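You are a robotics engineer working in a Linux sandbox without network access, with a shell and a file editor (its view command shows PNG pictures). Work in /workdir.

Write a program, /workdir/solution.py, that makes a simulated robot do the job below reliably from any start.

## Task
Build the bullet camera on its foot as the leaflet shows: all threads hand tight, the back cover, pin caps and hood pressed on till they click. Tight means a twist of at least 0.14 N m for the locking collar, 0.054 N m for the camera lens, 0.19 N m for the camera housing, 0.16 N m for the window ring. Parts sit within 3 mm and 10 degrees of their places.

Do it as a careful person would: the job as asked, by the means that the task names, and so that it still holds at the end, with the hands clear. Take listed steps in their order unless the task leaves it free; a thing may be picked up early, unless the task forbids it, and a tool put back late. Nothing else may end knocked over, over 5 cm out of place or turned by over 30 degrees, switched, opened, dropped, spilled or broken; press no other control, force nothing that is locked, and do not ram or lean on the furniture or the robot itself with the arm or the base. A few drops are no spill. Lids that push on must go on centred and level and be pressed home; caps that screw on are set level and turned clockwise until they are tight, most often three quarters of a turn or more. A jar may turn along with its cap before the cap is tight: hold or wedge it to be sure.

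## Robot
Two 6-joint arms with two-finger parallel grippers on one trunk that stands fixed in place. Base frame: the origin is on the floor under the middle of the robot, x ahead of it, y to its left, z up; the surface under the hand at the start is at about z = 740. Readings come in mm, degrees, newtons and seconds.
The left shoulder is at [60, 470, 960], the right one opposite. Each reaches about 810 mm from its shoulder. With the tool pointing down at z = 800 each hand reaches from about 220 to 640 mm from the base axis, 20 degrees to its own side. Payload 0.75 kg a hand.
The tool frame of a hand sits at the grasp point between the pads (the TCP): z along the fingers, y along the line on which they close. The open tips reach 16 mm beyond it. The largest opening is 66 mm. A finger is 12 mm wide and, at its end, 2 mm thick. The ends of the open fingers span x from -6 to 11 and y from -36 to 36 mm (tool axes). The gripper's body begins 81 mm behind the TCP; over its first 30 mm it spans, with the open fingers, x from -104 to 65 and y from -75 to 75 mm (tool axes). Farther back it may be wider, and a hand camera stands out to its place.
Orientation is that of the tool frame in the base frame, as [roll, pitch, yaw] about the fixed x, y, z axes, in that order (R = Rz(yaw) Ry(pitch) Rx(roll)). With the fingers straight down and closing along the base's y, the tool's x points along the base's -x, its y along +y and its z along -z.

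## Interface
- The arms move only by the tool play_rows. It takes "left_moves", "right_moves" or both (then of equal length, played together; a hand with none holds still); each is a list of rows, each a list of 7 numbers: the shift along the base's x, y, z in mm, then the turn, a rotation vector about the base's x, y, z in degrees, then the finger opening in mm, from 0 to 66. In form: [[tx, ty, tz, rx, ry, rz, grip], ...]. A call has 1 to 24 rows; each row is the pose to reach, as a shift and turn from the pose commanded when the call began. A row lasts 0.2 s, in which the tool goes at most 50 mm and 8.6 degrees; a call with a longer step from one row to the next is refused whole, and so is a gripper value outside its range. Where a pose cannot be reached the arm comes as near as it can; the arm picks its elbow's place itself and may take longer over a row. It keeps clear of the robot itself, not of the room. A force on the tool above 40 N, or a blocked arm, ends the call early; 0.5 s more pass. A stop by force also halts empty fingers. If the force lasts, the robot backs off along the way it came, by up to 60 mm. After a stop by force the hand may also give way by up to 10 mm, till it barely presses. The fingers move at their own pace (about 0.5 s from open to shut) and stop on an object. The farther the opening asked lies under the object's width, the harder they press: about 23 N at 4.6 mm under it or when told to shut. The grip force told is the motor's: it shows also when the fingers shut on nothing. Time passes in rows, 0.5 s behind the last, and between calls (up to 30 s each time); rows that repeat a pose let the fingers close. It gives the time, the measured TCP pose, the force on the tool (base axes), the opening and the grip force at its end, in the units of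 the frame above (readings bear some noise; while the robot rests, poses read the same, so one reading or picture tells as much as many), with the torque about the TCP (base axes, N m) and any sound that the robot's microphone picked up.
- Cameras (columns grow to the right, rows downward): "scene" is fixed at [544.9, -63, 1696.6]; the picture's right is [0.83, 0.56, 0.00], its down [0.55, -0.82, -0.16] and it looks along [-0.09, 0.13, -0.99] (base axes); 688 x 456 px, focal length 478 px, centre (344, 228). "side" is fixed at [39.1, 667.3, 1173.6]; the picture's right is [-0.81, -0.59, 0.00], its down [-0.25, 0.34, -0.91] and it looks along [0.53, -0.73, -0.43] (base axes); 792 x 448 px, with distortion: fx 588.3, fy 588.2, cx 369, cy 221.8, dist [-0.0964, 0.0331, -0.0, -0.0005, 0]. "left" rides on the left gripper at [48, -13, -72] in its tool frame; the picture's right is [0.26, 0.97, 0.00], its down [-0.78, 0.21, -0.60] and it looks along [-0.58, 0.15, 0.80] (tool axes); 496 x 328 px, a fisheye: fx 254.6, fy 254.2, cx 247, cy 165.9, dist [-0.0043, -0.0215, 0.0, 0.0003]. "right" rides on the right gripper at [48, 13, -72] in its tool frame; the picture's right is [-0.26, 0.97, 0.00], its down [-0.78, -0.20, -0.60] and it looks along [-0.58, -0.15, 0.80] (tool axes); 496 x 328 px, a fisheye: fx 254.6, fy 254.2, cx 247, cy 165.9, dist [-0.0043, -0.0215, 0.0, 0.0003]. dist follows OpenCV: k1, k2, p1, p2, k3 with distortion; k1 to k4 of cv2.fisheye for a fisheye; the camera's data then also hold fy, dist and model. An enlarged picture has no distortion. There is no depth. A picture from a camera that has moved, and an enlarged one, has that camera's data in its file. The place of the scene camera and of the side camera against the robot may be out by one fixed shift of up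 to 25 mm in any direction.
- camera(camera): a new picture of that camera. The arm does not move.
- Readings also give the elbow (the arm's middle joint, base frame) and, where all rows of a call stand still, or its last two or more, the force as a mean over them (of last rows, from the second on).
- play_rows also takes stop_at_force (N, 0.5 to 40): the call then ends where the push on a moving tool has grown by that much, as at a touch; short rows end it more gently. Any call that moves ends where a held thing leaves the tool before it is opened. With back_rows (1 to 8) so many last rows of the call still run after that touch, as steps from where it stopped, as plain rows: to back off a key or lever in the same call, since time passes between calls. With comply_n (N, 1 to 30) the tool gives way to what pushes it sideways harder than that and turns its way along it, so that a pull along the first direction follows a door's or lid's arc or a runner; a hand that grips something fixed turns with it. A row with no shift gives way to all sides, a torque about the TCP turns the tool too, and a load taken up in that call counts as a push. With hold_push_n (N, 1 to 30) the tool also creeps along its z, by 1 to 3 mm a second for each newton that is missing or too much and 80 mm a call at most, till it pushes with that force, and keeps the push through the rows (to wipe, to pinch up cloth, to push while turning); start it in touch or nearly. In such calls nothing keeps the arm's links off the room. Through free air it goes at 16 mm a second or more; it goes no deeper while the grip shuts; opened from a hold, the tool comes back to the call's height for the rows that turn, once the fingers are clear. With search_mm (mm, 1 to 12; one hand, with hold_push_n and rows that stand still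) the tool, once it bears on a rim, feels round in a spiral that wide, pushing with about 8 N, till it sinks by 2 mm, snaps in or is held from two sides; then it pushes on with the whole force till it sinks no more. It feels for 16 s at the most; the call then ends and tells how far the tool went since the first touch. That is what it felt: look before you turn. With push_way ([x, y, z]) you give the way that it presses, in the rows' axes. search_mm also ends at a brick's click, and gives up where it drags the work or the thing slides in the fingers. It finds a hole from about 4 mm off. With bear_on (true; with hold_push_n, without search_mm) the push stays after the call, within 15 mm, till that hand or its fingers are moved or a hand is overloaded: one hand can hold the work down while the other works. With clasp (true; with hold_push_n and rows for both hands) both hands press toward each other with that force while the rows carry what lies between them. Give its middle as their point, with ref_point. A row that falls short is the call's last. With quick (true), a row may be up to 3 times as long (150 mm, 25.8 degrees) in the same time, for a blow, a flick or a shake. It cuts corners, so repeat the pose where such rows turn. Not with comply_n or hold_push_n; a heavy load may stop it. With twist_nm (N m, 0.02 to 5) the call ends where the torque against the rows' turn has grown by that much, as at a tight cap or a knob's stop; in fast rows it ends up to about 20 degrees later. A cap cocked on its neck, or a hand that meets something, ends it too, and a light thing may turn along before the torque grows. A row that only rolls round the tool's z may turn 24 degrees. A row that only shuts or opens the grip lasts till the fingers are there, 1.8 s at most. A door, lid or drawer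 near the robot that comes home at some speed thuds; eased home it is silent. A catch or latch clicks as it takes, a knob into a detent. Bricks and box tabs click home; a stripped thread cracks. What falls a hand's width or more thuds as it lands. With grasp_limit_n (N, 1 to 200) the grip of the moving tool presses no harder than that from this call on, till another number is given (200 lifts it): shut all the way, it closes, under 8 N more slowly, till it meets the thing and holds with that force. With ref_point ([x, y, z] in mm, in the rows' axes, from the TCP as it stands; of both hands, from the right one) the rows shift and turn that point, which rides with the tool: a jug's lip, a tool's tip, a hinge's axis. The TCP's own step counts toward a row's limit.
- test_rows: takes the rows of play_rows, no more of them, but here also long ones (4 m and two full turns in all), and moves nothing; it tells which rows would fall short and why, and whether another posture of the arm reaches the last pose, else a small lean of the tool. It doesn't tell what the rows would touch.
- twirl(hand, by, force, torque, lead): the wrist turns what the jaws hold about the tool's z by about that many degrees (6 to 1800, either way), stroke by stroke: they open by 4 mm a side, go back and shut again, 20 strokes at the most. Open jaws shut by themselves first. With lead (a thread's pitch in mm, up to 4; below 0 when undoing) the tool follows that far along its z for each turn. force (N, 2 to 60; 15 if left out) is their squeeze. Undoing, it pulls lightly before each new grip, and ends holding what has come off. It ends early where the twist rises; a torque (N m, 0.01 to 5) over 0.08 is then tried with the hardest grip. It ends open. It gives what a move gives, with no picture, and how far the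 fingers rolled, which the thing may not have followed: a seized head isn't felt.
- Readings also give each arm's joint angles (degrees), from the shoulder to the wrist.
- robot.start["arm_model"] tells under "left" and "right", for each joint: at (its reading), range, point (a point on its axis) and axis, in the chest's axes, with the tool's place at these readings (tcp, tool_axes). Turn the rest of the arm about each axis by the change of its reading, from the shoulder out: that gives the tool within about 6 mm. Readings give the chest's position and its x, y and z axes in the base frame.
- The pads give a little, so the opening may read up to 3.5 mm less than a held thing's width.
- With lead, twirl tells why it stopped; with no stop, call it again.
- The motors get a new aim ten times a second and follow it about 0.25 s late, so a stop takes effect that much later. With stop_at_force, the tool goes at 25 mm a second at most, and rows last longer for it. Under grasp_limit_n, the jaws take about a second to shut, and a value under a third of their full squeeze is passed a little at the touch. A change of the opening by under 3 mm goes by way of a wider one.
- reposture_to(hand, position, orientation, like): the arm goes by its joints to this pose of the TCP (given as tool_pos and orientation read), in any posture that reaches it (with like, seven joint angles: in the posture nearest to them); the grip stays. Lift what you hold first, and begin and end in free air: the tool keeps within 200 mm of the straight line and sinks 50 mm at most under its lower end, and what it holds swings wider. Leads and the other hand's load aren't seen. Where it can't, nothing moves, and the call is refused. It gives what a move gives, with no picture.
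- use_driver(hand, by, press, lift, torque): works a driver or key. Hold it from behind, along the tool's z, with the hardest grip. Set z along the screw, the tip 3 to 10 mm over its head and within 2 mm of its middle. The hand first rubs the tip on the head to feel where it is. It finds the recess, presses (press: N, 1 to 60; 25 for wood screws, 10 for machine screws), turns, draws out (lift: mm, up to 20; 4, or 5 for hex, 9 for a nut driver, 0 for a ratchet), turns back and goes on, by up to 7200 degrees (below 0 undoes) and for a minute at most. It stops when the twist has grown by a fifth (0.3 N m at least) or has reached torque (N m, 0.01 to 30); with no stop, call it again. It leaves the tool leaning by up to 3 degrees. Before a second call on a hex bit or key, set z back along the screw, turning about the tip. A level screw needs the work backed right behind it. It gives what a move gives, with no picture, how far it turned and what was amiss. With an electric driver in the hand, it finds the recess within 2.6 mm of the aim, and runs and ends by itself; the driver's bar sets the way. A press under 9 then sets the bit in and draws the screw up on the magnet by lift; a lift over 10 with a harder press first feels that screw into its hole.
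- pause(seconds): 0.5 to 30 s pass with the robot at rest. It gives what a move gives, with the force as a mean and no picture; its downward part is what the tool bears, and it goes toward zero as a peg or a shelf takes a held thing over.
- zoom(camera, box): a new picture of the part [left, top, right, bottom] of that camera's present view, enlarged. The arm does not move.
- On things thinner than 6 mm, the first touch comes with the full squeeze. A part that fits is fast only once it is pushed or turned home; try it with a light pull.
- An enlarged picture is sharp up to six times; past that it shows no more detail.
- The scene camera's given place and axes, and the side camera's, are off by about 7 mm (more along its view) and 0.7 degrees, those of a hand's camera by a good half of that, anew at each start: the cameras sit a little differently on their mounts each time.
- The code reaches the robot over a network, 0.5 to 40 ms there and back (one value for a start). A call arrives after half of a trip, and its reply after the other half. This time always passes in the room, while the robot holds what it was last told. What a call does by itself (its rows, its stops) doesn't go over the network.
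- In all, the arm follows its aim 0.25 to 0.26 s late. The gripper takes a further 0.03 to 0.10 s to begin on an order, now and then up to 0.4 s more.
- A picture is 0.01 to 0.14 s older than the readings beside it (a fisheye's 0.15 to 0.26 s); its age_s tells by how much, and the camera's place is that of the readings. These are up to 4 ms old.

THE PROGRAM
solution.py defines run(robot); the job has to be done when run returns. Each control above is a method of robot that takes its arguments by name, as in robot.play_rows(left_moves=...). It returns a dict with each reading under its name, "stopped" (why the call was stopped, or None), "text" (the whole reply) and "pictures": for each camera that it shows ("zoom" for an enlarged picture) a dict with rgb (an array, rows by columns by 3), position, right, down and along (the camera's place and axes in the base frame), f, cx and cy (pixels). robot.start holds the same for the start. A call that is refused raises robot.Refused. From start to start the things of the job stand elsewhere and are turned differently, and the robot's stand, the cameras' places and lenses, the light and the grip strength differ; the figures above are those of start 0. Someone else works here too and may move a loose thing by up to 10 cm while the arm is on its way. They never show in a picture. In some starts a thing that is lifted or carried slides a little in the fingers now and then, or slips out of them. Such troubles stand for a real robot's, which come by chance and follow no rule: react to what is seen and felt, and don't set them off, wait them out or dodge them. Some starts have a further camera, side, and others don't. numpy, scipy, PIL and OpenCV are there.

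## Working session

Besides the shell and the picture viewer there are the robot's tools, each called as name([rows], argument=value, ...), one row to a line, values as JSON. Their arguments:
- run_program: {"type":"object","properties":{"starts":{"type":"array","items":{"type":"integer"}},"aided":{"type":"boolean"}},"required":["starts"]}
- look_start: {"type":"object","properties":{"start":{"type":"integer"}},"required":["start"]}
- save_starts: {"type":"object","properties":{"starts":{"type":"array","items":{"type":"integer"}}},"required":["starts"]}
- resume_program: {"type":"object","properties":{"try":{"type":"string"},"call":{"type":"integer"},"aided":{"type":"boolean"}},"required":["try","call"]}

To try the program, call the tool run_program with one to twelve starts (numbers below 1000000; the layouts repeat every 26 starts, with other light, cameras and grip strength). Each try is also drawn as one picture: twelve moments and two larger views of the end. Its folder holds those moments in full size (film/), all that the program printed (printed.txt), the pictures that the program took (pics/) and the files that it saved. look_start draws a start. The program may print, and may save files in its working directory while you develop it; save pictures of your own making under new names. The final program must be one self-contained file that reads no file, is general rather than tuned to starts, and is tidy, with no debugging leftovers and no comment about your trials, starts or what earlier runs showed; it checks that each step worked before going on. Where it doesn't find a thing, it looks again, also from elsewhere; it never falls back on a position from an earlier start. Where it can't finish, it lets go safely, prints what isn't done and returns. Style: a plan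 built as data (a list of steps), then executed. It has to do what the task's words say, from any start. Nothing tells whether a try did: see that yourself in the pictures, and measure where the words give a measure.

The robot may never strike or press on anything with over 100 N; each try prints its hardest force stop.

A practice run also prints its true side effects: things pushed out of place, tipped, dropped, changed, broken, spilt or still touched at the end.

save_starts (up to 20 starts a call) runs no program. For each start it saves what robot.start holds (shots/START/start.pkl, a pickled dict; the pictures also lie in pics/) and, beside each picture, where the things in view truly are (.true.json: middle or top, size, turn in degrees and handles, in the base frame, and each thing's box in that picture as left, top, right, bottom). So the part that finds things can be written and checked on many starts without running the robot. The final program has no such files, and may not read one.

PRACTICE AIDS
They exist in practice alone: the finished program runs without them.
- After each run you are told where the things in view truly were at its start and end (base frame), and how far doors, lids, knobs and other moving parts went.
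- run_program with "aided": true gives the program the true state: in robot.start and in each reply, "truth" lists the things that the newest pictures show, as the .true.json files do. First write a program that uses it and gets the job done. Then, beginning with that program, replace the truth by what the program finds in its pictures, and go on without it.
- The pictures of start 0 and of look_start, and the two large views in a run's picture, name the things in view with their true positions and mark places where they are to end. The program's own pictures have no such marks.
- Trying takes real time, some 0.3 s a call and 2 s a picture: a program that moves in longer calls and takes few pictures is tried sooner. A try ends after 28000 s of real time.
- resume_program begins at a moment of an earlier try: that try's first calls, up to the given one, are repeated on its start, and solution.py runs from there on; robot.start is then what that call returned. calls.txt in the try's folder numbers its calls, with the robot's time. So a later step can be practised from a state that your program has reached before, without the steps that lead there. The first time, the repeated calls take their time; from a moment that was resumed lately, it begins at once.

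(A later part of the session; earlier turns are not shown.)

```bash
cd /workdir; cat src/k_handling.py src/l_fitting.py src/m_plan.py
```

```text
# ---------------------------------------------------------------- handling parts

def spread(sigmas, T, about):
    """Covariance of a nudge of T, from spreads along and about the axes of another pose."""
    A = carried(T[:3, 3] - about[:3, 3]) @ np.kron(np.eye(2), about[:3, :3])
    return A @ np.diag(np.square(sigmas)) @ A.T


@dataclass
class Leg:
    """One carry: the arm, its tool's pose at the start, and the pose in which the part is to end."""
    cost: float
    arm: Arm
    tool: np.ndarray
    goal: np.ndarray


class Bench:
    """The two arms and what is known of the things before them."""

    def __init__(self, robot):
        self.robot = robot
        self.arms = [Arm(robot, hand) for hand in ("left", "right")]
        self.parts = []
        self.clutter = None
        self.site = pose()                  # where the foot stands

    def resting(self, *without):
        return [p for p in self.parts if p not in without and all(p is not arm.held for arm in self.arms)]

    def terrain(self, *without):
        return Terrain(self.resting(*without), self.clutter)

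    def screens(self, *parts, reach=110):
        """What may hide those parts."""
        for arm in self.arms:
            if arm.held:
                arm.held.T = arm.T @ arm.hold
        return [(p.shape, p.T) for p in self.parts if p not in parts and norm(p.middle - parts[-1].middle) < reach]

    # ---- moving

    def travel(self, arm, goal):
        load = apply(arm.hold, cloud(arm.held.kind, 4)) if arm.held else np.zeros((0, 3))
        arm.follow(route(arm, goal, self.terrain(), load))

    def bring(self, arm, goal):
        if np.abs(arm.q - arm.model.joints(goal)).max() > 4:
            self.travel(arm, goal)

    def other(self, arm):
        return self.arms[arm is self.arms[0]]

    def make_way(self, arm, point):
        """Park the other arm, unless it stands well clear of a hand at that point."""
        other = self.other(arm)
        if norm((other.T[:3, 3] - point)[:2]) < 260:
            self.bring(other, other.model.tool(other.park))

    def watch(self, arm):
        """Have the other hand look at the foot from the side."""
        other, point = self.other(arm), self.site[:3, 3] + 80 * UP
        other.opening = WIDEST
        self.bring(other, eye_pose(other, point, 290, heading(other, point), 19))

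    # ---- measuring

    def look_at(self, arm, point, size):
        arm.shift(np.zeros(3))
        return arm.view(point, size)

    def measure(self, part, views, sigma, search):
        return fit(part.shape, views, part.T, sigma, search, self.screens(part))

    def measure_held(self, arm, views):
        """Find from pictures how the part sits in the fingers; returns how far it was from the last belief."""
        part, symmetry = arm.held, KINDS[arm.held.kind].symmetry
        others, pads = self.screens(part), arm.T @ pose(GRIP)
        found = fit(part.shape, views, part.T, spread((0.8, 0.3, 0.8, 0.8, 2, 0.8), part.T, pads), 2, others)
        for slide, pivot in ((3, 0), (0, 12), (0, -12), (6, 0), (3, 8), (3, -8), (0, 25), (0, -25)):
            if found.share < 0.7:
                T = lift(-slide) @ pads @ turn(y=pivot) @ inv(pads) @ part.T
                again = fit(part.shape, views, T, spread((2.5, 0.4, 2.5, 2, 8, 2), T, pads), 3, others)
                found = again if again.share > found.share + 0.04 else found
        dbg("held", part.kind, found, part.T, views)
        if found.share < 0.35:
            raise Trouble(f"the {part.kind} does not sit in the fingers as it should")
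        if not symmetry:
            found.T[:3, :3] = swing(part.T[:3, 2], found.T[:3, 2]) @ part.T[:3, :3]
        change = gap(part.T, found.T)
        part.T, arm.hold = found.T, inv(arm.T) @ found.T
        return change

    # ---- choosing the way

    def free_spots(self, part, terrain):
        """Places on the mat, within reach of both arms, with the most room round them."""
        between = np.mean([arm.model.base[:2, 3] for arm in self.arms], 0)
        xs, ys = np.meshgrid(np.arange(MAT[0][0] + 40, -50, 8), between[1] + np.arange(-130, 131, 8))
        spots = np.c_[xs.ravel(), ys.ravel(), 0 * xs.ravel()]
        room = cv2.distanceTransform((terrain.heights < 1).astype(np.uint8), cv2.DIST_L2, 5)[terrain.cells(spots)]
        room -= KINDS[part.kind].width / 2
        scores = np.minimum(room, 45) - 0.12 * np.abs(spots[:, 1] - between[1]) - 0.03 * spots[:, 0]
        chosen = []
        for i in np.argsort(-scores):
            if len(chosen) < 2 and room[i] > 10 and all(norm(spots[i] - spot) > 50 for spot in chosen):
                chosen.append(spots[i])
        return chosen

    def plan(self, part, target, finish, detour=5.0):
        """The next carry on the way to the target pose, where finish is the table of costs."""
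        kind, symmetry, terrain = part.kind, KINDS[part.kind].symmetry, self.terrain(part)

        def costs_at(T):
            return hold_costs(self.arms, kind, T, terrain, length(kind) - KINDS[kind].height + 25, opening_for(kind))

        def leg(end, goal, further=0.0):
            cost, (arm, tilt, yaw), last = cheapest_leg(start, end, symmetry)
            return Leg(cost + further, self.arms[arm], grasps(kind, part.T)[tilt, yaw], goal @ turn(z=YAWS[last] - YAWS[yaw]))

        start = costs_at(part.T)
        legs = [leg(finish, target)]
        if legs[0].cost > finish.min() + detour + 1:
            for spot in self.free_spots(part, terrain):
                table = costs_at(pose(spot))
                rests = [(pose(spot) @ turn(z=YAWS[i]), np.roll(table, -i, -1)) for i in range(len(YAWS) if symmetry else 1)]
                if kind in ("spacer", "cap", "lens") and part.T[2, 2] < 0.5:
                    for arm in self.arms:
                        T = pose(spot + UP * KINDS[kind].width / 2, swing(UP, unit((arm.model.base[:3, 3] - spot) * (1, 1, 0))))
                        rests.append((T, costs_at(T)))
                legs += [leg(table, T, detour + cheapest_leg(table, finish, symmetry)[0]) for T, table in rests]
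        best = min(legs, key=lambda leg: leg.cost)
        dbg("plan", kind, legs[0].cost, best)
        if not np.isfinite(best.cost):
            raise Trouble(f"no hand can bring the {kind} to its place")
        return best, best is legs[0]

    # ---- taking and leaving

    def pick(self, part, leg):
        """Take the part as the leg says; returns False if a closer look shows it elsewhere."""
        arm, kind, grasp = leg.arm, KINDS[part.kind], inv(part.T) @ leg.tool
        over = part.points[:, 2].max() - apply(leg.tool, GRIP)[2] + 6
        self.make_way(arm, part.middle)
        arm.opening = opening_for(part.kind)
        self.travel(arm, lift(over + 10) @ leg.tool)
        view = self.look_at(arm, part.middle, 14 + 0.55 * max(kind.width, length(part.kind)))
        before = part.T
        self.refine(part, view)
        change = gap(before, part.T)
        if norm(change[:3]) > 6 or norm(change[3:]) > 8:
            return False
        tool = part.T @ grasp
        point = apply(tool, GRIP)
        if arm.opening - kind.width < 11:
            arm.glide(lift(over + 3) @ tool)
            arm.settle(point + UP * over, across=0.6, band=(-1.5, 3))
            arm.lower(point + 3 * UP)
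        else:
            arm.glide(lift(4) @ tool)
        if arm.settle(point, across=0.8, band=(-0.9, 0.9)):
            arm.close(FULL)
            dbg("closed", arm.width)
        if not kind.width - 4 < arm.width < kind.width + 1:
            arm.grip(opening_for(part.kind))
            arm.glide(lift(over + 10) @ arm.T)
            return False
        arm.held, arm.hold = part, inv(arm.T) @ part.T
        arm.hold[1, 3] -= apply(arm.hold, UP * kind.height)[1]
        arm.glide(within_reach(arm, lift(20) @ arm.T))
        return True

    def refine(self, part, view):
        free = KINDS[part.kind].symmetry > 0
        found = self.measure(part, [view], (3, 3, 0.7, 0.5, 0.5, 4 if free else 0.01), 6)
        dbg("seen", part.kind, found, part.T, [view])
        part.T = found.T

    def let_go(self, arm, spare, rise):
        part, arm.held = arm.held, None
        part.T = arm.T @ arm.hold
        arm.grip(opening_for(part.kind, spare))
        arm.glide(within_reach(arm, lift(rise) @ arm.T))

    def set_down(self, arm, goal):
        part = arm.held
        self.make_way(arm, goal[:3, 3])
        self.travel(arm, lift(14) @ goal @ inv(arm.hold))
        middle = apply(arm.T @ arm.hold, UP * length(part.kind) / 2)
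        self.measure_held(arm, [self.look_at(arm, middle, 16 + 0.55 * max(KINDS[part.kind].width, length(part.kind)))])
        arm.glide(lift(5) @ goal @ inv(arm.hold))
        point = arm.hold[:3, 3]
        arm.lower(np.r_[apply(arm.T, point)[:2], goal[2, 3]], point)
        self.let_go(arm, 16, length(part.kind) - KINDS[part.kind].height + 15)
        part.T = pose((*part.T[:2, 3], goal[2, 3]), swing(part.T[:3, 2], goal[:3, 2]) @ part.T[:3, :3])
# ---------------------------------------------------------------- putting parts on

@dataclass(frozen=True)
class Step:
    """One part of the leaflet. Heights are those of the part's lowest face over the mat."""
    kind: str
    finish: str                             # "slide", "click" or "screw"
    seat: float
    entry: float                            # where it first has to be centred
    free: float                             # how far down the fingers bring it
    onto: tuple                             # the parts by which it is centred
    slack: float = 0.6                      # how well, in mm
    at: tuple = (0, 0)
    pitch: float = 0.0
    twist: float = 0.0                      # N m at which it is tight
    squeeze: float = 0.0                    # N with which the fingers slip at about twice that twist


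class Builder(Bench):
    """Puts the parts on, one by one."""

    def fitted(self, *kinds):
        return [p for p in self.parts if p.fitted and p.kind in kinds]

    def sight_stack(self, arm, step, point, size):
        """Look at a point near the foot with both hands; returns the pictures and the foot's pose for this arm."""
        own, side = views = [self.look_at(arm, point, size), self.other(arm).view(point, size + 6)]
        side.screens += own.screens
        side.slop = 2.5, 2.5
        parts, shape = self.fitted(*step.onto), Shape()
        for part in parts:
            shape.include(part.shape, inv(parts[-1].T) @ part.T)
        for search in (4, 10):
            found = fit(shape, views, parts[-1].T, (search / 3, search / 3, 0.8, 0.4, 0.4, 1), search, self.screens(*parts))
            if found.share > 0.6:
                break
        side.T = pose(-found.shifts[1]) @ side.T
        own.slop = side.slop = 0.03, 1.2
        dbg("stack", shape, found, parts[-1].T, views)
        if found.share < 0.4:
            raise Trouble("the camera's body is not where it was")
        seen = found.T @ inv(parts[-1].T) @ self.site
        site = pose((*seen[:2, 3], 0)) @ turn(z=yaw_of(seen))
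        for part in self.parts:
            if part.fitted:
                part.T = site @ inv(self.site) @ part.T
        self.site = site
        return views, seen

    def sight_placed(self, arm, step, part, search):
        """Look at a part that rests on the camera; returns the foot's pose, and the part's pose on the foot."""
        relative = inv(self.site) @ part.T
        views, foot = self.sight_stack(arm, step, part.middle - UP * 10, 48)
        part.T = foot @ relative
        turning = 2 if KINDS[part.kind].symmetry else 0.01
        found = self.measure(part, views, (0.8, 0.8, 2, 2, 2, turning), search)
        dbg("placed", part.kind, found, part.T, views)
        if found.share < 0.4:
            raise Trouble(f"the {part.kind} is not where it was put")
        part.T = self.site @ inv(foot) @ found.T
        return foot, inv(foot) @ found.T

    def fetch(self, step, part):
        """Get the part into a hand that can put it on; returns the arm and the part's seat on the foot."""
        seat = self.site @ pose((*step.at, step.seat))
        low = lift(step.free - step.seat) @ seat
        for _ in range(8):
            finish = hold_costs(self.arms, step.kind, low, self.terrain(part), step.entry - step.free + 20,
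                                opening_for(step.kind, 4))
            finish[:, TILTS < 15] = np.inf
            leg, direct = self.plan(part, seat, finish)
            if self.pick(part, leg):
                if direct:
                    return leg.arm, inv(self.site) @ leg.goal
                self.set_down(leg.arm, leg.goal)
        raise Trouble(f"the {step.kind} could not be brought into a fit grasp")

    def hover(self, arm, step, seat):
        """Hold the part level over its entry; returns the pose of its seat as seen."""
        part, goal = arm.held, self.site @ seat
        for _ in range(4):
            self.travel(arm, lift(step.entry - step.seat + 12) @ goal @ inv(arm.hold))
            views, foot = self.sight_stack(arm, step, goal[:3, 3] + UP * (step.entry - step.seat), 32 + 0.4 * length(part.kind))
            self.measure_held(arm, views)
            goal = foot @ seat
            if norm(gap(part.T, goal)[3:]) < 1.8 + 0.4 * _:
                break
        return goal

    def insert(self, arm, step, seat):
        """Lead the held part in, down to where the fingers may leave it; returns the pose of its seat as seen."""
        part = arm.held
        self.watch(arm)
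        for _ in range(7):
            goal = self.hover(arm, step, seat)
            point, entry = arm.hold[:3, 3], goal[:3, 3] + UP * (step.entry - step.seat)
            arm.settle(entry + 7 * UP, point, across=1.5, band=(-3, 6), tries=5)
            arm.settle(entry + 3 * UP, point, across=step.slack, band=(-1.5, 1.5))
            left = arm.lower(goal[:3, 3] + UP * (step.free - step.seat), point, sweep=1.2, tries=8)
            views, foot = self.sight_stack(arm, step, apply(arm.T, point), 48)
            self.measure_held(arm, views)
            off = gap(foot @ seat, part.T)
            dbg("inserted", left, off)
            if off[2] < min(step.free + 2, step.entry - 2) - step.seat and norm(off[:2]) < 2.5 and norm(off[3:5]) < 7:
                return foot @ seat
            arm.glide(lift(step.entry - step.seat - off[2] + 8) @ arm.T)
        raise Trouble(f"the {step.kind} does not go in")

    def click(self, arm, goal):
        """Press the held part straight down till it is heard to catch."""
        point = arm.hold[:3, 3]
        for force in (3, 6, 9, 12, 16, 20, 24):
            if "snap" not in arm.heard:
                q = arm.model.joints(pose(arm.miss(goal[:3, 3], point) * (1, 1, 0)) @ arm.T)
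                arm.play([arm.bearing(q, force)] * 3)
                dbg("press", force, -arm.miss(goal[:3, 3], point), arm.reading("force"), arm.heard)
        arm.play([arm.bearing(arm.q, 0)] * 2)

    def stroke_plan(self, part, step):
        """The arm, the tilt and the range of yaw for the longest strokes round the part."""
        terrain, options = self.terrain(part), []
        poses = pose(self.site[:3, 3]) @ lift(step.seat + KINDS[part.kind].height) @ TURNS
        for arm, (tilt, row) in itertools.product(self.arms, zip(TILTS, poses)):
            if 10 <= tilt <= 45:
                costs = np.maximum(strain(arm, row), strain(arm, lift(step.free - step.seat) @ row))
                fine = costs < 4.5
                fine[fine] = terrain.room(row[fine], opening_for(part.kind, 8)) > 0
                for first, count in itertools.product(np.flatnonzero(fine), range(4, 13)):
                    span = (first - np.arange(count + 1)) % len(YAWS)
                    if fine[span].all():
                        worth = count - costs[span].mean() - (tilt / 25) ** 2
                        options.append((worth, arm, tilt, YAWS[first], YAWS[first] - 10 * count))
        if not options:
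            raise Trouble(f"no hand can turn the {part.kind}")
        return max(options, key=lambda option: option[0])[1:]

    def screw(self, part, step):
        """Turn the part in strokes till it sinks no more and the fingers slip on it."""
        arm, tilt, first, last = self.stroke_plan(part, step)
        dbg("strokes", arm.hand, tilt, first, last)
        kind, heights, trims = KINDS[part.kind], [], np.zeros((2, 3))
        yaws = np.linspace(first, last, (first - last) // 7 + 2)

        def arc(point, trim, way):
            shares = np.linspace(0, 1, len(yaws))[:, None]
            poses = [pose(point + shift) @ grasp_pose(0, yaw, tilt) for yaw, shift in zip(yaws[::way], shares * trim)]
            return list(arm.model.joints(np.array(poses[1:])))

        self.watch(arm)
        arm.opening = opening_for(part.kind, 9)
        self.travel(arm, pose(part.T[:3, 3]) @ grasp_pose(kind.height + 3, first, tilt))
        while len(heights) < 3 or heights[-3] - heights[-1] > step.pitch * (first - last) / 500:
            foot, placed = self.sight_placed(arm, step, part, 2)
            heights.append(placed[2, 3])
            part.T = self.site @ lift(placed[2, 3])
            point = apply(foot @ placed, UP * kind.height)
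            dbg("arrived", -arm.miss(point), trims[1])
            if len(heights) > 1:
                trims[1] += 0.5 * np.clip(arm.miss(point), -3, 3)
            if len(heights) > 60 or not arm.settle(point, across=1.3, band=(-1.2, 1.2)):
                raise Trouble(f"the fingers cannot turn the {part.kind}")
            arm.close(step.squeeze)
            if abs(arm.width - kind.width) > 3.5:
                raise Trouble(f"the fingers missed the {part.kind}")
            arm.play(arm.aims(arc(point, trims[0] - UP, 1), np.clip(arm.lead, -PLAY, PLAY))[0])
            dbg("stroke", len(heights), heights[-1], arm.width, -arm.miss(point), arm.reading("moment"), part)
            trims[0] = np.clip(trims[0] + 0.5 * arm.miss(point) * (1, 1, 0), -4, 4)
            arm.grip(opening_for(part.kind, 9))
            arm.follow(arc(point, trims[1], -1), pace=1.2)
        arm.glide(within_reach(arm, lift(length(part.kind) - kind.height + 15) @ arm.T))
        if abs(heights[-1] - step.seat) > 1.5:
            raise Trouble(f"the {part.kind} does not run down its thread")

    def put_on(self, step, part):
        arm, seat = self.fetch(step, part)
        arm.heard = ""
        goal = self.insert(arm, step, seat)
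        if step.finish == "click":
            self.click(arm, goal)
        self.let_go(arm, 8, 14)
        part.T = self.site @ seat @ lift(step.free - step.seat if step.finish == "screw" else 0)
        _, placed = self.sight_placed(arm, step, part, 4)
        if step.finish == "screw":
            self.screw(part, step)
        elif norm(gap(placed, seat)[:3]) > 2.5:
            raise Trouble(f"the {part.kind} is not down on its seat")
        part.T, part.fitted = self.site @ seat, True
# ---------------------------------------------------------------- the job

BODY = ("foot", "collar", "cover")
PLAN = [
    Step("collar", "screw", seat=30, entry=42, free=36, onto=("foot",), slack=0.4, pitch=1.5, twist=0.14, squeeze=19),
    Step("cover", "click", seat=26, entry=42, free=28, onto=("foot", "collar"), slack=0.3),
    Step("seal", "slide", seat=56, entry=67, free=60.5, onto=BODY),
    Step("power", "slide", seat=67, entry=102, free=75, onto=BODY),
    Step("spacer", "slide", seat=68.6, entry=102, free=86, onto=BODY, at=PINS[0]),
    Step("spacer", "slide", seat=68.6, entry=102, free=86, onto=BODY, at=PINS[1]),
    Step("sensor", "slide", seat=79.6, entry=102, free=83, onto=BODY),
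    Step("spacer", "slide", seat=81.2, entry=102, free=90, onto=BODY, at=PINS[0]),
    Step("spacer", "slide", seat=81.2, entry=102, free=90, onto=BODY, at=PINS[1]),
    Step("lens", "screw", seat=83.6, entry=89.6, free=87, onto=("sensor",), slack=0.3, pitch=1, twist=0.054, squeeze=14),
    Step("infrared", "slide", seat=92.2, entry=109.6, free=95, onto=BODY, slack=0.5),
    Step("cap", "click", seat=93.8, entry=102, free=96, onto=BODY, at=PINS[0], slack=0.5),
    Step("cap", "click", seat=93.8, entry=102, free=96, onto=BODY, at=PINS[1], slack=0.5),
    Step("housing", "screw", seat=60, entry=106, free=64, onto=BODY, slack=0.8, pitch=1, twist=0.19, squeeze=14),
    Step("window", "screw", seat=107, entry=114, free=111, onto=("housing",), slack=0.4, pitch=1, twist=0.16, squeeze=12),
    Step("hood", "click", seat=96.7, entry=123, free=99, onto=("housing", "window"), slack=0.4),
]
```

```bash
cd /workdir; cat dev/exp.py dev/x_base.py dev/x_a.py dev/mk.sh dev/lg.sh dev/build.py dev/rd.py; ls runs; df -h . | tail -1
```

```text
# ---- dev helpers
import pickle,sys,time,traceback
np.set_printoptions(linewidth=200,suppress=True,precision=2)
G={}
NAME={'sealing ring':'seal','power board':'power','sensor board':'sensor','infrared board':'infrared','short spacer':'spacer','locking collar':'collar','back cover':'cover','camera lens':'lens','pin cap':'cap','camera housing':'housing','window ring':'window','sun hood':'hood'}
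def log(*a):
    with open('log.txt','a') as f: print(*[round(float(x),2) if isinstance(x,float) else x for x in a],file=f)
_n=[0]
def snap(view,items,name='',others=()):
    im=np.ascontiguousarray(view.rgb.copy())
    for k,(s,T) in enumerate(items):
        p,t,g=view.edges_of(s,T,[o for j,o in enumerate(items) if j!=k]+list(others))
        if not len(p): continue
        u,n=view.normals(apply(T,p),t@T[:3,:3].T); o,c=view.offsets(u,n,2)
        for q,oo,cc in zip(u,o,c):
            cv2.circle(im,(int(round(q[0]*8)),int(round(q[1]*8))),5,(0,255,0) if cc>0 and abs(oo)<1.3 else (255,0,255),-1,cv2.LINE_AA,3)
    if not hasattr(view,'num'):
        _n[0]+=1; view.num=_n[0]; view.name=name
        with open('views.pkl','ab') as f: pickle.dump((_n[0],name,dict(view.lens,rgb=cv2.imencode('.jpg',view.rgb,[1,97])[1]),view.T,getattr(view,'q',None),getattr(view,'width',None),[T for s,T in view.screens],[(p.kind,p.T,p.fitted) for p in G['b'].parts] if 'b' in G else []),f)
    cv2.imwrite(f'v{view.num:03d}_{view.name}.jpg',im[...,::-1],[1,90])
    return view.num
def truth_of(reply,K):
    out=[]
    for t in reply.get('truth',[]):
        if t['name'] in NAME:
            n=NAME[t['name']]; out.append((n,pose(np.array(t['centre'])-K-UP*t['size'][2]/2)@turn(z=t['yaw']+90),t['tilt']))
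    return out
def tru(kind,near):
    b=G['b']; L=[(norm(T[:3,3]-near),'%.0f %.0f %.1f y%.0f t%d'%(*T[:3,3],yaw_of(T),t)) for n,T,t in truth_of(b.robot.last,b.K) if n==kind]
    return 'TRUE '+min(L)[1] if L else ''
def dbg(tag,*a):
    b=G.get('b')
    if a and isinstance(a[-1],list) and a[-1] and isinstance(a[-1][0],View):
        what,f,T,views=a; shape=SHAPES[what] if isinstance(what,str) else what; ns=[]
        for view,sh in zip(views,f.shifts):
            view.items=getattr(view,'items',[])+[(shape,f.T if tag=='stack' else pose(sh)@f.T)]; ns.append(snap(view,view.items,tag))
        log(f'{tag} v{ns[0]}',what if isinstance(what,str) else '','%.2f/%d'%(f.share,f.count),gap(T,f.T).round(1),'at',f.T[:3,3].round(1),'tilt %.1f'%angle(f.T[:3,2],UP),tru(what,f.T[:3,3]) if isinstance(what,str) else f.shifts[-1].round(1))
    elif tag=='plan':
        k,c,l=a; log('plan',k,'direct',c,'best',l.cost,l.arm.hand,'lean %.0f'%angle(l.tool[:3,2],-UP),'goal',l.goal[:3,3],'yaw %.0f'%yaw_of(l.goal),'t',b.robot.last.get('time'))
    else: log(tag,*[tru(x.kind,x.T[:3,3]) if isinstance(x,Part) else x for x in a])
def kit_origin(robot):
    return np.array([t for t in robot.start['truth'] if t['name']=='sensor board'][0]['centre'])-[395,255,763]+[530,20,750.]
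class Spy:
    def __init__(s,robot): s.r=robot; s.start=s.last=robot.start; s.Refused=robot.Refused; s.n=0
    def __getattr__(s,name):
        def call(**kw):
            r=getattr(s.r,name)(**kw); s.n+=1; s.last={**s.last,**r}
            if r.get('heard'): log('HEARD',r['heard'])
            if r.get('stopped'): log('STOPPED',r['stopped'])
            with open('calls.pkl','ab') as f: pickle.dump((s.n,name,kw,{k:v for k,v in r.items() if k not in('pictures','text')}),f)
            return r
        return call
def _ck():
    import types
    m=types.ModuleType('ck'); sys.modules['ck']=m
    for n,c in list(globals().items()):
        if isinstance(c,type) and c.__module__ in(__name__,'ck'):
            c.__module__='ck'; setattr(m,n,c)
def save(b,tag):
    _ck(); r=b.robot; b.calls=r.n; b.robot=None
    for a in b.arms: a.robot=None
    pickle.dump(b,open(f'ck_{tag}.pkl','wb')); b.robot=r
    for a in b.arms: a.robot=r
    log('CHECKPOINT',tag,'call',r.n,'t',r.last.get('time'))
def restore(robot,f):
    _ck(); b=pickle.load(open('/workdir/runs/'+f,'rb')); b.robot=robot; robot.n=getattr(b,'calls',0); G['b']=b
    for a in b.arms: a.robot=robot; a.heard=''
    b.site=getattr(b,'site',pose())
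    return b
def run(robot):
    try: run2(Spy(robot))
    except Exception: log(traceback.format_exc())
def sight(arm,first=False,name=''):
    v=arm.view(); C=v.T; doubt=arm.model.doubt(v.q); best=None
    for roll in ((0,-2.5,2.5,-5,5) if first else (0,)):
        v.T=C@turn(z=roll)
        f=locate(v,W,doubt*4,40 if first else 8,(10,8,6,5,4,3,2.5,2,2))
        if best is None or f.share>best.share: best=f
        if f.share>.75: break
    if best.share>.5: arm.model.learn(v.q,best.T,best.weight)
    log('sight',arm.hand,best.share,best.count,gap(C,best.T)); v.T=best.T; snap(v,[(W,pose())],'sight')
W=Shape().include(SHAPES['kit'],pose()).include(SHAPES['foot'],pose())
for n,at in STANDS.items(): W.include(SHAPES[n],pose(at))
def go(arm,T,**kw): return arm.follow([arm.model.joints(T)],**kw)
def need_tilt(arm,p,dyaw=0,j3=32,rise=35):
    for t in range(0,60,2):
        if all(arm.model.joints(pose(p)@lift(z)@grasp_pose(0,heading(arm,p)+s*dyaw,t))[2]>j3 for z in (0,rise) for s in (-1,1)): return t
def calib(a):
    s=a.side
    for i,(p,yaw,tilt,g) in enumerate([((-190,s*110,190),-s*10,0,66),((-120,s*120,150),-s*55,0,40),((-130,s*20,140),-s*10,15,66),((-40,s*170,130),-s*70,15,66),((-10,s*10,130),-s*45,None,66)]):
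        a.opening=g
        if tilt is None: tilt=need_tilt(a,p); yaw=heading(a,p)
        go(a,tool_pose(p,yaw,tilt)); a.shift(np.zeros(3))
        if i<2: f=a.sight_fingers(); log('fingers',f.share,a.model.errors[18:])
        sight(a,i<2)
    log('errors',a.model.errors); a.follow([a.park])
def setup(robot):
    K=kit_origin(robot); b=Builder(robot); b.K=K; G['b']=b
    for a in b.arms: a.model=Calibration(a.side,pose(-K)@a.shoulder,a.mount0); a.follow([a.park])
    for a in b.arms: calib(a)
    tr=robot.camera(camera='scene')
    b.parts=[Part('foot',pose(),True)]
    for n,T,t in truth_of(tr,K):
        if t<5: b.parts.append(Part(n,T))
        else: log('tilted',n,T[:3,3],t)
    return b
RESUME=None; FIRST=0; LAST=16
def run2(robot):
    b=restore(robot,RESUME) if RESUME else setup(robot)
    for i in range(FIRST,LAST):
        save(b,f's{i}'); step=PLAN[i]; log('=====',i,step.kind)
        c=[p for p in b.parts if p.kind==step.kind and not p.fitted]
        b.put_on(step,min(c,key=lambda p:norm(p.T[:2,3]-np.multiply(step.at,8)-(-100,0))))
    save(b,f's{LAST}')
#!/bin/bash
# mk.sh RESUME FIRST LAST
cd /workdir; R="None"; [ "$1" != "-" ] && R="'$1'"
sed -i "1s|.*|RESUME=$R; FIRST=$2; LAST=$3|" dev/x_a.py
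python dev/build.py dev/exp.py dev/x_base.py dev/x_a.py; python -m py_compile solution.py
[ "$1" != "-" ] && grep "CHECKPOINT s$2 " runs/$(dirname $1)/log.txt
#!/bin/bash
# lg.sh DIR FROM TO [filter-out regex] : compact log between steps
awk -v a="$2" -v b="$3" '/^=====/{on=($2>=a&&$2<b)} on' /workdir/runs/$1/log.txt | grep -v "${4:-^NONE}" | grep -v '^ *[~^]*$' | sed 's/  */ /g; s/\[ /[/g; s/ \]/]/g' | cut -c1-190
import sys,glob,os
src=sorted(glob.glob('/workdir/src/*.py'))
def cat(files): return '\n\n'.join(open(f).read().rstrip()+'\n' for f in files)
lib=[f for f in src if not os.path.basename(f).startswith('z_')]
open('/workdir/dev/lib.py','w').write(cat(lib))
if len(sys.argv)>1:
    extra=[f for f in src if os.path.basename(f).startswith('z_')] if sys.argv[1]=='final' else sys.argv[1:]
    open('/workdir/solution.py','w').write(cat(lib+extra))
import pickle,sys
sys.path.insert(0,'/workdir/dev')
from lib import *
np.set_printoptions(linewidth=200,suppress=True,precision=2)
def load(f):
    out=[]
    with open(f,'rb') as h:
        while True:
            try: out.append(pickle.load(h))
            except EOFError: return out
import lib as _lib
sys.modules['ck']=_lib
def ck(f): return pickle.load(open('/workdir/runs/'+f,'rb'))
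003_start0
004_start26
005_start0
005_start1
005_start2
005_start3
005_start4
005_start5
006_start12
007_start1
007_start2
008_start2
009_start2
010_start16
010_start2
010_start4
011_start0
011_start2
011_start3
011_start5
012_start18
012_start2
013_start18
014_start2
015_start2
015_start6
016_start2
016_start3
017_start15
018_start15
019_start15
020_start15
021_start15
022_start15
023_start15
024_start15
025_start15
026_start15
027_start2
027_start21
027_start9
028_start21
029_start9
/dev/vda        252G  2.6G   79G   4% /
```

```bash
cd /workdir; dev/mk.sh 027_start21/ck_s9.pkl 9 16; ls start0/pics; ls shots | head -30
```

```text
CHECKPOINT s9 call 429 t 555.8
000_left.json
000_left.png
000_right.json
000_right.png
000_scene.json
000_scene.png
000_side.json
000_side.png
0
1
10
11
12
13
14
15
16
17
18
19
2
20
21
22
23
24
25
3
4
5
6
7
8
9
```

resume_program(try="027_start21", call=429, aided=true)

```text
start 21: the program ran to its end; ended at 588 s after 32 calls; force stops 0; side effects: cam lens is still touched; cam lens does not stay where it was left; picture: runs/030_start21/film.png
truly, at the start (base frame, mm): sealing ring middle [575.0, 251.0, 760.0], turned -90.0 degrees; power board middle [485.0, 255.0, 763.0], turned -90.0 degrees; sensor board middle [395.0, 255.0, 763.0], turned -90.0 degrees; infrared board middle [395.0, 175.0, 762.0], turned -90.0 degrees; short spacer middle [420.0, -133.0, 755.0], turned 68.0 degrees; short spacer middle [298.0, -112.0, 745.0], turned 72.0 degrees; short spacer middle [293.0, 138.0, 745.0], turned 36.0 degrees; short spacer middle [481.0, -95.0, 755.0], turned 33.0 degrees; locking collar middle [420.0, 40.0, 756.0], turned 176.0 degrees; back cover middle [622.0, 72.0, 788.0], turned -33.0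 degrees; camera lens middle [570.0, -275.0, 763.0], turned 26.0 degrees; pin cap middle [329.0, -140.0, 756.0], turned -148.0 degrees; pin cap middle [525.0, 136.0, 756.0], turned -96.0 degrees; camera housing middle [463.0, -271.0, 777.0], turned -156.0 degrees; window ring middle [377.0, -225.0, 758.0], turned -79.0 degrees; sun hood middle [565.0, -215.0, 773.0], turned -90.0 degrees
truly, at the end (base frame, mm): sealing ring middle [530.0, 19.0, 808.0], turned -140.0 degrees; power board middle [530.0, 19.0, 822.0], turned -89.0 degrees; sensor board middle [589.0, 11.0, 755.0], turned -52.0 degrees; infrared board middle [395.0, 175.0, 762.0], turned -90.0 degrees; short spacer middle [531.0, 2.0, 824.0], turned 162.0 degrees; short spacer middle [531.0, 36.0, 835.0], turned 132.0 degrees; short spacer middle [530.0, 36.0, 824.0], turned 167.0 degrees; short spacer middle [531.0, 3.0, 835.0], turned -20.0 degrees; locking collar middle [531.0, 19.0, 786.0], turned -130.0 degrees; back cover middle [531.0, 19.0, 814.0], turned -89.0 degrees; camera lens middle [528.0, 24.0, 867.0], turned -6.0 degrees; pin cap middle [329.0, -140.0, 756.0], turned -148.0 degrees; pin cap middle [525.0, 136.0, 756.0], turned -96.0 degrees; camera housing middle [463.0, -271.0, 777.0], turned -156.0 degrees; window ring middle [377.0, -225.0, 758.0], turned -79.0 degrees; sun hood middle [565.0, -215.0, 773.0], turned -90.0 degrees
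```

```bash
cd /workdir; dev/lg.sh 030_start21 0 20; tail -5 runs/030_start21/log.txt; ls runs/030_start21; dev/lg.sh 027_start21 6 20 | cut -c1-170 | tail -70
```

```text
===== 9 lens
plan lens direct 2.66 best 2.66 right lean 35 goal [0. 0. 83.6] yaw 80 t 552.3
seen v1 lens 0.69/143 [0.4 -0.5 0.6 0.1 -0.2 -0.] at [40.4 -295.5 0.6] tilt 0.2 TRUE 40 -295 0.0 y116 t0
unsettled [0.51 -0.28 2.58]
plan lens direct 2.67 best 2.67 right lean 35 goal [0. 0. 83.6] yaw 80 t 574.5
seen v2 lens 0.72/142 [-0.2 -0.2 -0. -0. -0. 0.] at [40.2 -295.7 0.6] tilt 0.2 TRUE 40 -295 0.0 y116 t0
settled 1 [-0.07 0.31 0.26]
closed 14.4
stack v3 0.17/349 [-4.7 -5.6 -2.1 -0.2 0.1 -0.] at [-4.7 -5.6 77.5] tilt 0.2 [5.7 6.7 4.6]
Traceback (most recent call last):
 File "solution.py", line 1602, in run
 try: run2(Spy(robot))
 File "solution.py", line 1648, in run2
 b.put_on(step,min(c,key=lambda p:norm(p.T[:2,3]-np.multiply(step.at,8)-(-100,0))))
 File "solution.py", line 1494, in put_on
 goal = self.insert(arm, step, seat)
 File "solution.py", line 1412, in insert
 goal = self.hover(arm, step, seat)
 File "solution.py", line 1400, in hover
 views, foot = self.sight_stack(arm, step, goal[:3, 3] + UP * (step.entry - step.seat), 32 + 0.4 * length(part.kind))
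 File "solution.py", line 1358, in sight_stack
 raise Trouble("the camera's body is not where it was")
ck.Trouble: the camera's body is not where it was
                  ~~~~~~~~~~~~~~~~^^^^^^^^^^^^^^^^^^^^^^^^^^^^^^^^^^^^^^^^^^^^^^^^^^^^^^^^^^^^^^^^^^^^^^^^^^^^^^^^^^^^^^
  File "solution.py", line 1358, in sight_stack
    raise Trouble("the camera's body is not where it was")
ck.Trouble: the camera's body is not where it was

calls.pkl
calls.txt
ck_s9.pkl
film
film.png
log.txt
pics
printed.txt
solution.py
v001_seen.jpg
v002_seen.jpg
v003_stack.jpg
v004_stack.jpg
views.pkl
centre [-0.14 -0.27 4.43]
lower [-0.24 -0.47 6.83] [3.9 4.2 3.]
lower [-0.1 -0.33 5.55] [5.7 5.1 2.8]
lower [0.13 -0.3 4.68] [5.1 4.6 3.]
lower [0.03 -0.4 4.48] [4.6 3.9 2.6]
lower [0.21 0.15 0.15] [-10.5 -10.9 2.]
held v67 lens 0.76/68 [2.99 2.34 -1.49 6.66 -8.42 -0.12] at [5. 1.8 85.9] tilt 10.9 TRUE 2 -1 87.0 y81 t6
inserted 0.15 [3.73 1.97 1.4 6.84 -8.34 0.48]
held v68 lens 0.72/65 [-3.09 -2.44 2.21 -7.34 8.62 0.02] at [-29.8 -31.7 109.7] tilt 10.8 TRUE -28 -30 109.0 y79 t17
held v69 lens 0.78/74 [-0.18 -0.18 0.55 -0.8 0.88 0.01] at [0.7 -1.7 90.3] tilt 1.8 TRUE 1 -1 90.0 y81 t6
stack v69 0.83/138 [0.03 -0.21 0.51 -0.05 -0.3 -0.] at [0. -0.2 80.1] tilt 0.3 
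centre [0.71 -1.5 0.16]
centre [-0.37 0.54 5.16]
centre [0.83 -0.57 2.36]
centre [1.26 0.03 2.92]
centre [-1.07 0.95 3.04]
centre [0.16 -0.02 3.17]
lower [0.06 -0.32 3.77] [9.8 10.2 0.8]
lower [0.86 -0.11 0.64] [14. 15.5 2.2]
held v70 lens 0.75/65 [-0.19 -0.11 0.16 -0.49 0.67 0.] at [1. -1. 88.1] tilt 0.8 TRUE 1 0 87.0 y81 t4
inserted 0.64 [0.97 -0.8 4. -0.5 0.93 -0.05]
stack v71 0.87/134 [1.01 -0.43 0.55 -0.04 -0.31 -0.] at [1. -0.4 80.2] tilt 0.3 
put v71 lens 0.81/90 [-0.23 -0.26 0.31 0.05 -0.15 0.] at [0.7 -0.7 87.9] tilt 0.5 TRUE 1 0 87.0 y81 t0
strokes left 40 10 -90
stack v72 0.91/128 [0.11 -0.38 0.16 0.1 -0.38 0.] at [0.1 -0.4 79.8] tilt 0.4 
screwed v72 lens 0.90/87 [-0.08 -0.05 -0.27 0.03 -0.08 0.] at [-0. -0.4 87.2] tilt 0.5 TRUE 1 0 87.0 y81 t0
stroke 0 87.04 None [-0.02 -0.05 0.16] TRUE 1 -2 87.0 y-17 t2
stack v73 0.86/123 [0.56 -1.42 0.17 0.06 -0.36 -0.] at [0.6 -1.4 79.8] tilt 0.4 
screwed v73 lens 0.83/87 [-0.03 -0.03 -0.26 0.06 -0.05 0.] at [0.5 -1.5 86.9] tilt 0.4 TRUE 1 -1 87.0 y-17 t0
stroke 1 86.78 None [-0.02 0.04 0.19] TRUE 1 -3 87.0 y-116 t3
stack v74 0.88/126 [0.66 -0.56 0.14 0.03 -0.34 -0.] at [0.7 -0.6 79.7] tilt 0.3 
screwed v74 lens 0.90/86 [-0.09 -0.06 -0.23 0.03 -0.07 0.] at [0.5 -0.6 86.7] tilt 0.4 TRUE 1 0 86.0 y-116 t0
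stroke 2 86.55 None [0.04 -0.03 0.15] TRUE 1 -2 86.0 y143 t1
stack v75 0.82/127 [0.37 -1.58 -0.06 0.07 -0.37 -0.] at [0.4 -1.6 79.5] tilt 0.4 
screwed v75 lens 0.88/84 [-0.08 -0.07 -0.29 0.05 -0.06 0.] at [0.2 -1.7 86.2] tilt 0.5 TRUE 1 -1 86.0 y143 t0
stroke 3 86.26 None [-0.13 0.08 0.21] TRUE 1 -2 87.0 y44 t3
stack v76 0.84/125 [0.69 -1.8 0.04 0.04 -0.35 -0.] at [0.7 -1.8 79.6] tilt 0.4 
screwed v76 lens 0.87/84 [-0.13 -0.1 -0.26 0.04 -0.08 0.] at [0.5 -1.9 86.] tilt 0.4 TRUE 1 -1 86.0 y44 t0
stroke 4 86.0 None [0.05 0. 0.16] TRUE 1 -2 86.0 y-56 t1
stack v77 0.87/126 [0.43 -1.84 -0.05 0.05 -0.33 -0.] at [0.4 -1.8 79.6] tilt 0.3 
screwed v77 lens 0.90/84 [-0.17 -0.1 -0.21 0.08 -0.09 0.] at [0.2 -2. 85.7] tilt 0.4 TRUE 1 -1 85.0 y-56 t0
stroke 5 85.79 None [0.06 -0.02 0.18] TRUE 1 -2 86.0 y-157 t3
stack v78 0.82/125 [0.86 -1.7 0.16 0.07 -0.32 -0.] at [0.9 -1.7 79.8] tilt 0.3 
screwed v78 lens 0.87/83 [-0.2 -0.1 -0.31 0.04 -0.11 0.] at [0.6 -1.8 85.6] tilt 0.4 TRUE 1 -1 85.0 y-156 t0
stroke 6 85.49 None [-0.16 0.05 0.1] TRUE 1 -2 85.0 y104 t2
stack v79 0.80/124 [0.71 -1.71 0.21 0.05 -0.38 -0.] at [0.7 -1.7 79.8] tilt 0.4 
screwed v79 lens 0.87/84 [-0.13 -0.09 -0.32 0.07 -0.07 0.] at [0.5 -1.8 85.4] tilt 0.5 TRUE 1 -1 85.0 y104 t0
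stroke 7 85.16 None [0.01 -0.01 0.11] TRUE 1 -3 85.0 y5 t3
stack v80 0.83/124 [0.54 -0.73 0.18 0.07 -0.35 0.] at [0.5 -0.7 79.8] tilt 0.4 
screwed v80 lens 0.95/82 [-0.21 -0.1 -0.27 0.03 -0.1 0.] at [0.3 -0.8 85.1] tilt 0.5 TRUE 1 0 85.0 y5 t0
stroke 8 84.89 None [0.02 0.05 0.18] TRUE 1 -4 86.0 y-96 t4
stack v81 0.86/120 [0.7 -0.81 0.28 0.03 -0.37 -0.] at [0.7 -0.8 79.9] tilt 0.4 
screwed v81 lens 0.88/83 [-0.13 -0.07 -0.33 0.07 -0.09 0.] at [0.5 -0.9 84.8] tilt 0.5 TRUE 1 0 84.0 y-96 t0
stroke 9 84.56 None [0.05 0.03 0.15] TRUE 1 -2 84.0 y165 t1
stack v82 0.87/115 [0.68 -0.75 0.18 0.1 -0.36 -0.] at [0.7 -0.8 79.8] tilt 0.4 
screwed v82 lens 0.90/83 [-0.18 -0.09 -0.23 0.07 -0.11 0.] at [0.5 -0.9 84.5] tilt 0.5 TRUE 1 0 84.0 y165 t0
stroke 10 84.33 None [0.03 -0.04 0.11] TRUE 8 -1 84.0 y160 t26
stack v83 0.23/126 [-0.44 -1.79 -0.79 0.02 0.04 -0.] at [-0.4 -1.8 78.8] tilt 0.0 
Traceback (most recent call last):
 File "solution.py", line 1523, in run
 try: run2(Spy(robot))
 File "solution.py", line 1571, in run2
 b.put_on(step,min(c,key=lambda p:norm(p.T[:2,3]-np.multiply(step.at,8)-(-100,0))))
 File "solution.py", line 1425, in put_on
 self.screw(part, step)
 File "solution.py", line 1393, in screw
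 stack = self.sight_stack(view, step.onto)
 File "solution.py", line 1297, in sight_stack
 raise Trouble("the camera's body is not where it was")
ck.Trouble: the camera's body is not where it was
```

View /workdir/runs/030_start21/film.png

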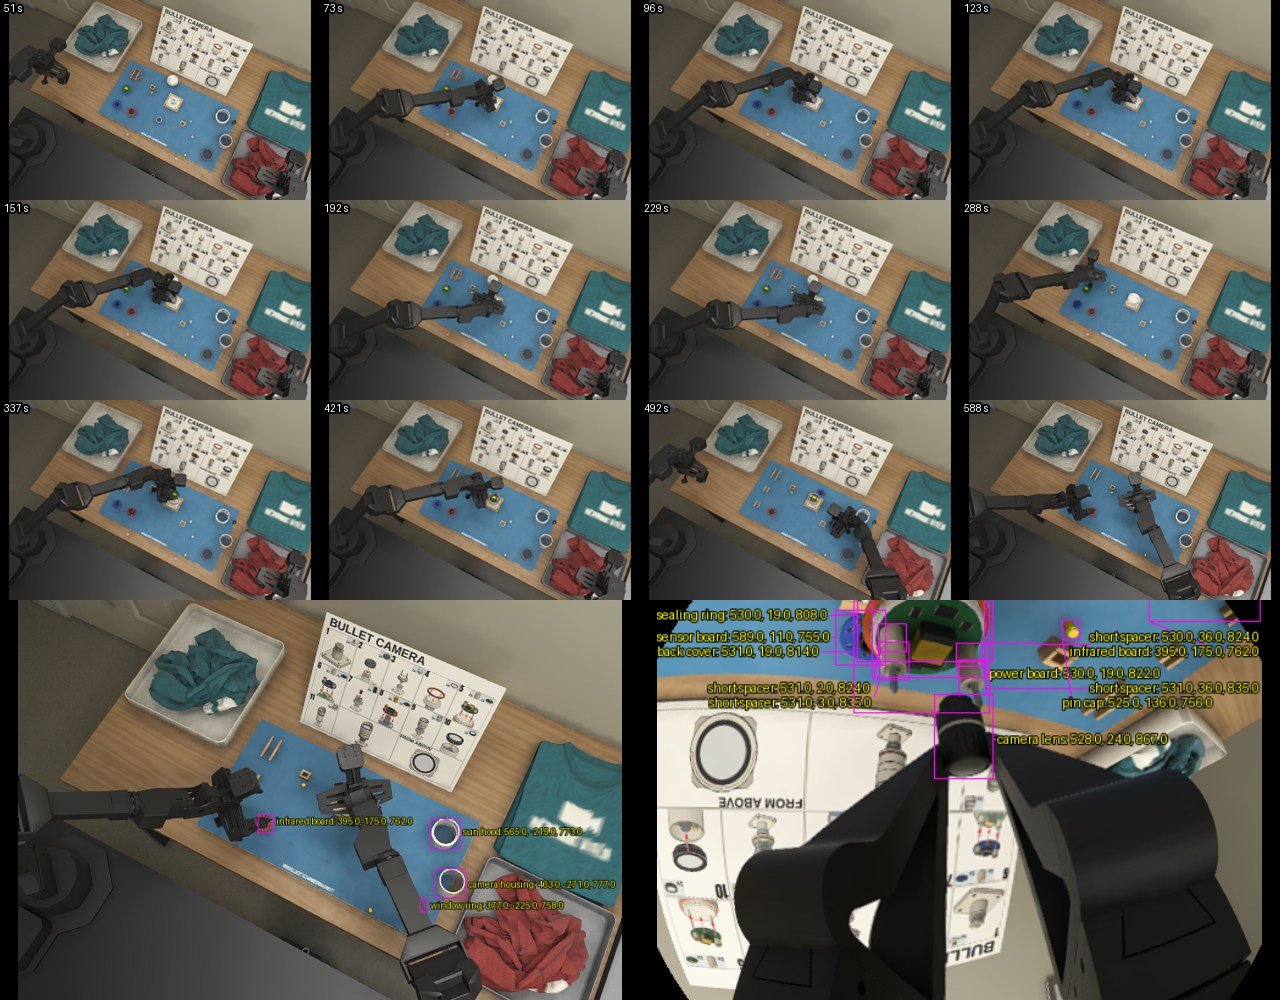

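```bash
cd /workdir; head -c 1500 runs/030_start21/calls.txt; echo; grep -n "CHECK" runs/027_start21/log.txt; sed -n '427,432p' runs/027_start21/calls.txt | cut -c1-200; dev/lg.sh 027_start21 6 7 | tail -20
```

```text
1 2.4 s play_rows
2 5.8 s play_rows
3 8.7 s play_rows
4 9.5 s play_rows
5 9.5 s zoom
6 9.7 s camera
7 12.5 s play_rows
8 13.2 s play_rows
9 13.3 s zoom
10 13.4 s camera
11 16.1 s play_rows
12 16.8 s play_rows
13 16.9 s camera
14 20.0 s play_rows
15 20.8 s play_rows
16 20.8 s camera
17 23.0 s play_rows
18 23.8 s play_rows
19 23.8 s camera
20 28.1 s play_rows
21 31.4 s play_rows
22 32.2 s play_rows
23 32.2 s zoom
24 32.3 s camera
25 35.1 s play_rows
26 35.8 s play_rows
27 35.9 s zoom
28 36.0 s camera
29 38.8 s play_rows
30 39.6 s play_rows
31 39.6 s camera
32 42.8 s play_rows
33 43.5 s play_rows
34 43.6 s camera
35 45.9 s play_rows
36 46.7 s play_rows
37 46.7 s camera
38 51.2 s play_rows
39 51.3 s camera
40 56.5 s play_rows
41 57.3 s play_rows
42 57.3 s zoom
43 58.6 s play_rows
44 59.6 s play_rows
45 60.5 s play_rows
46 61.7 s play_rows
47 65.2 s play_rows
48 65.9 s play_rows
49 65.9 s zoom
50 67.2 s play_rows
51 68.1 s play_rows
52 69.1 s play_rows
53 70.1 s play_rows
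54 71.0 s play_rows
55 72.0 s play_rows
56 72.9 s play_rows
57 73.9 s play_rows
58 74.9 s play_rows
59 75.8 s play_rows
60 76.8 s play_rows
61 77.8 s play_rows
62 78.7 s play_rows
63 79.5 s play_rows
64 79.5 s zoom
65 80.5 s play_rows
66 81.7 s play_rows
67 82.5 s play_rows
68 82.5 s zoom
69 85.8 s play_rows
70 86.5 s play_rows
71 86.5 s zoom
72 87.6 s play_rows
73 88.6 s play_rows
74 89.9 s play_rows
75 96.5 s play_rows
76 97.4 s play_rows
77 101.6 s play_rows
78 102.3 s play_rows
79 102.4 s zoom
80 103.4 s play
17:CHECKPOINT s0 call 39 t 51.2
81:CHECKPOINT s1 call 149 t 247.8
113:CHECKPOINT s2 call 187 t 285.6
136:CHECKPOINT s3 call 214 t 315.8
170:CHECKPOINT s4 call 253 t 355.4
203:CHECKPOINT s5 call 294 t 402.0
235:CHECKPOINT s6 call 333 t 449.0
265:CHECKPOINT s7 call 370 t 485.9
289:CHECKPOINT s8 call 399 t 521.2
311:CHECKPOINT s9 call 429 t 555.8
427 555.1 s play_rows
428 555.8 s play_rows
429 555.9 s zoom
430 561.0 s play_rows
431 564.8 s play_rows
432 565.5 s play_rows
centre [1.13 0.97 1.6]
centre [0.19 0.36 -0.05]
centre [0.92 -0.21 4.68]
centre [-0.49 -0.31 2.72]
lower [-0.45 0.02 18.89] [-3.7 2.3 2.5]
lower [0.23 -0.55 16.29] [-0.6 1.9 3.1]
lower [-0.03 -0.45 12.33] [-12.2 9.8 1.9]
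lower [0.18 -0.54 10.92] [-12.4 9.8 1.5]
lower [0.46 -0.84 8.5] [-12.7 9.6 1.6]
lower [0.6 -0.72 7.89] [5.3 -4.5 1.]
lower [0.75 -0.8 7.6] [5.2 -3.7 1.8]
lower [0.58 -0.25 5.19] [3.9 -3.4 1.6]
lower [0.95 -0.34 1.15] [-12.6 10. 1.9]
lower [-0.17 0.2 1.22] [-4.6 2.7 -0.3]
lower [1.17 -0.18 -0.45] [-14.2 9.4 1.5]
held v51 sensor 0.85/135 [-0.02 0.13 0.08 0.01 -0.07 0.27] at [0.3 -0.9 82.4] tilt 0.7 TRUE 1 -1 82.0 y0 t1
inserted -0.45 [0.58 -0.55 3.35 0.51 0.48 -0.1]
stack v52 0.84/149 [-0.07 -0.68 -0.53 0.09 0.01 0.45] at [-0.1 -0.7 25.5] tilt 0.1 
put v52 sensor 0.85/170 [0.31 0.13 0.74 -0.48 -0.23 -0.09] at [0.2 -0.6 79.8] tilt 0.4 TRUE 1 -1 80.0 y1 t0
CHECKPOINT s7 call 370 t 485.9
```

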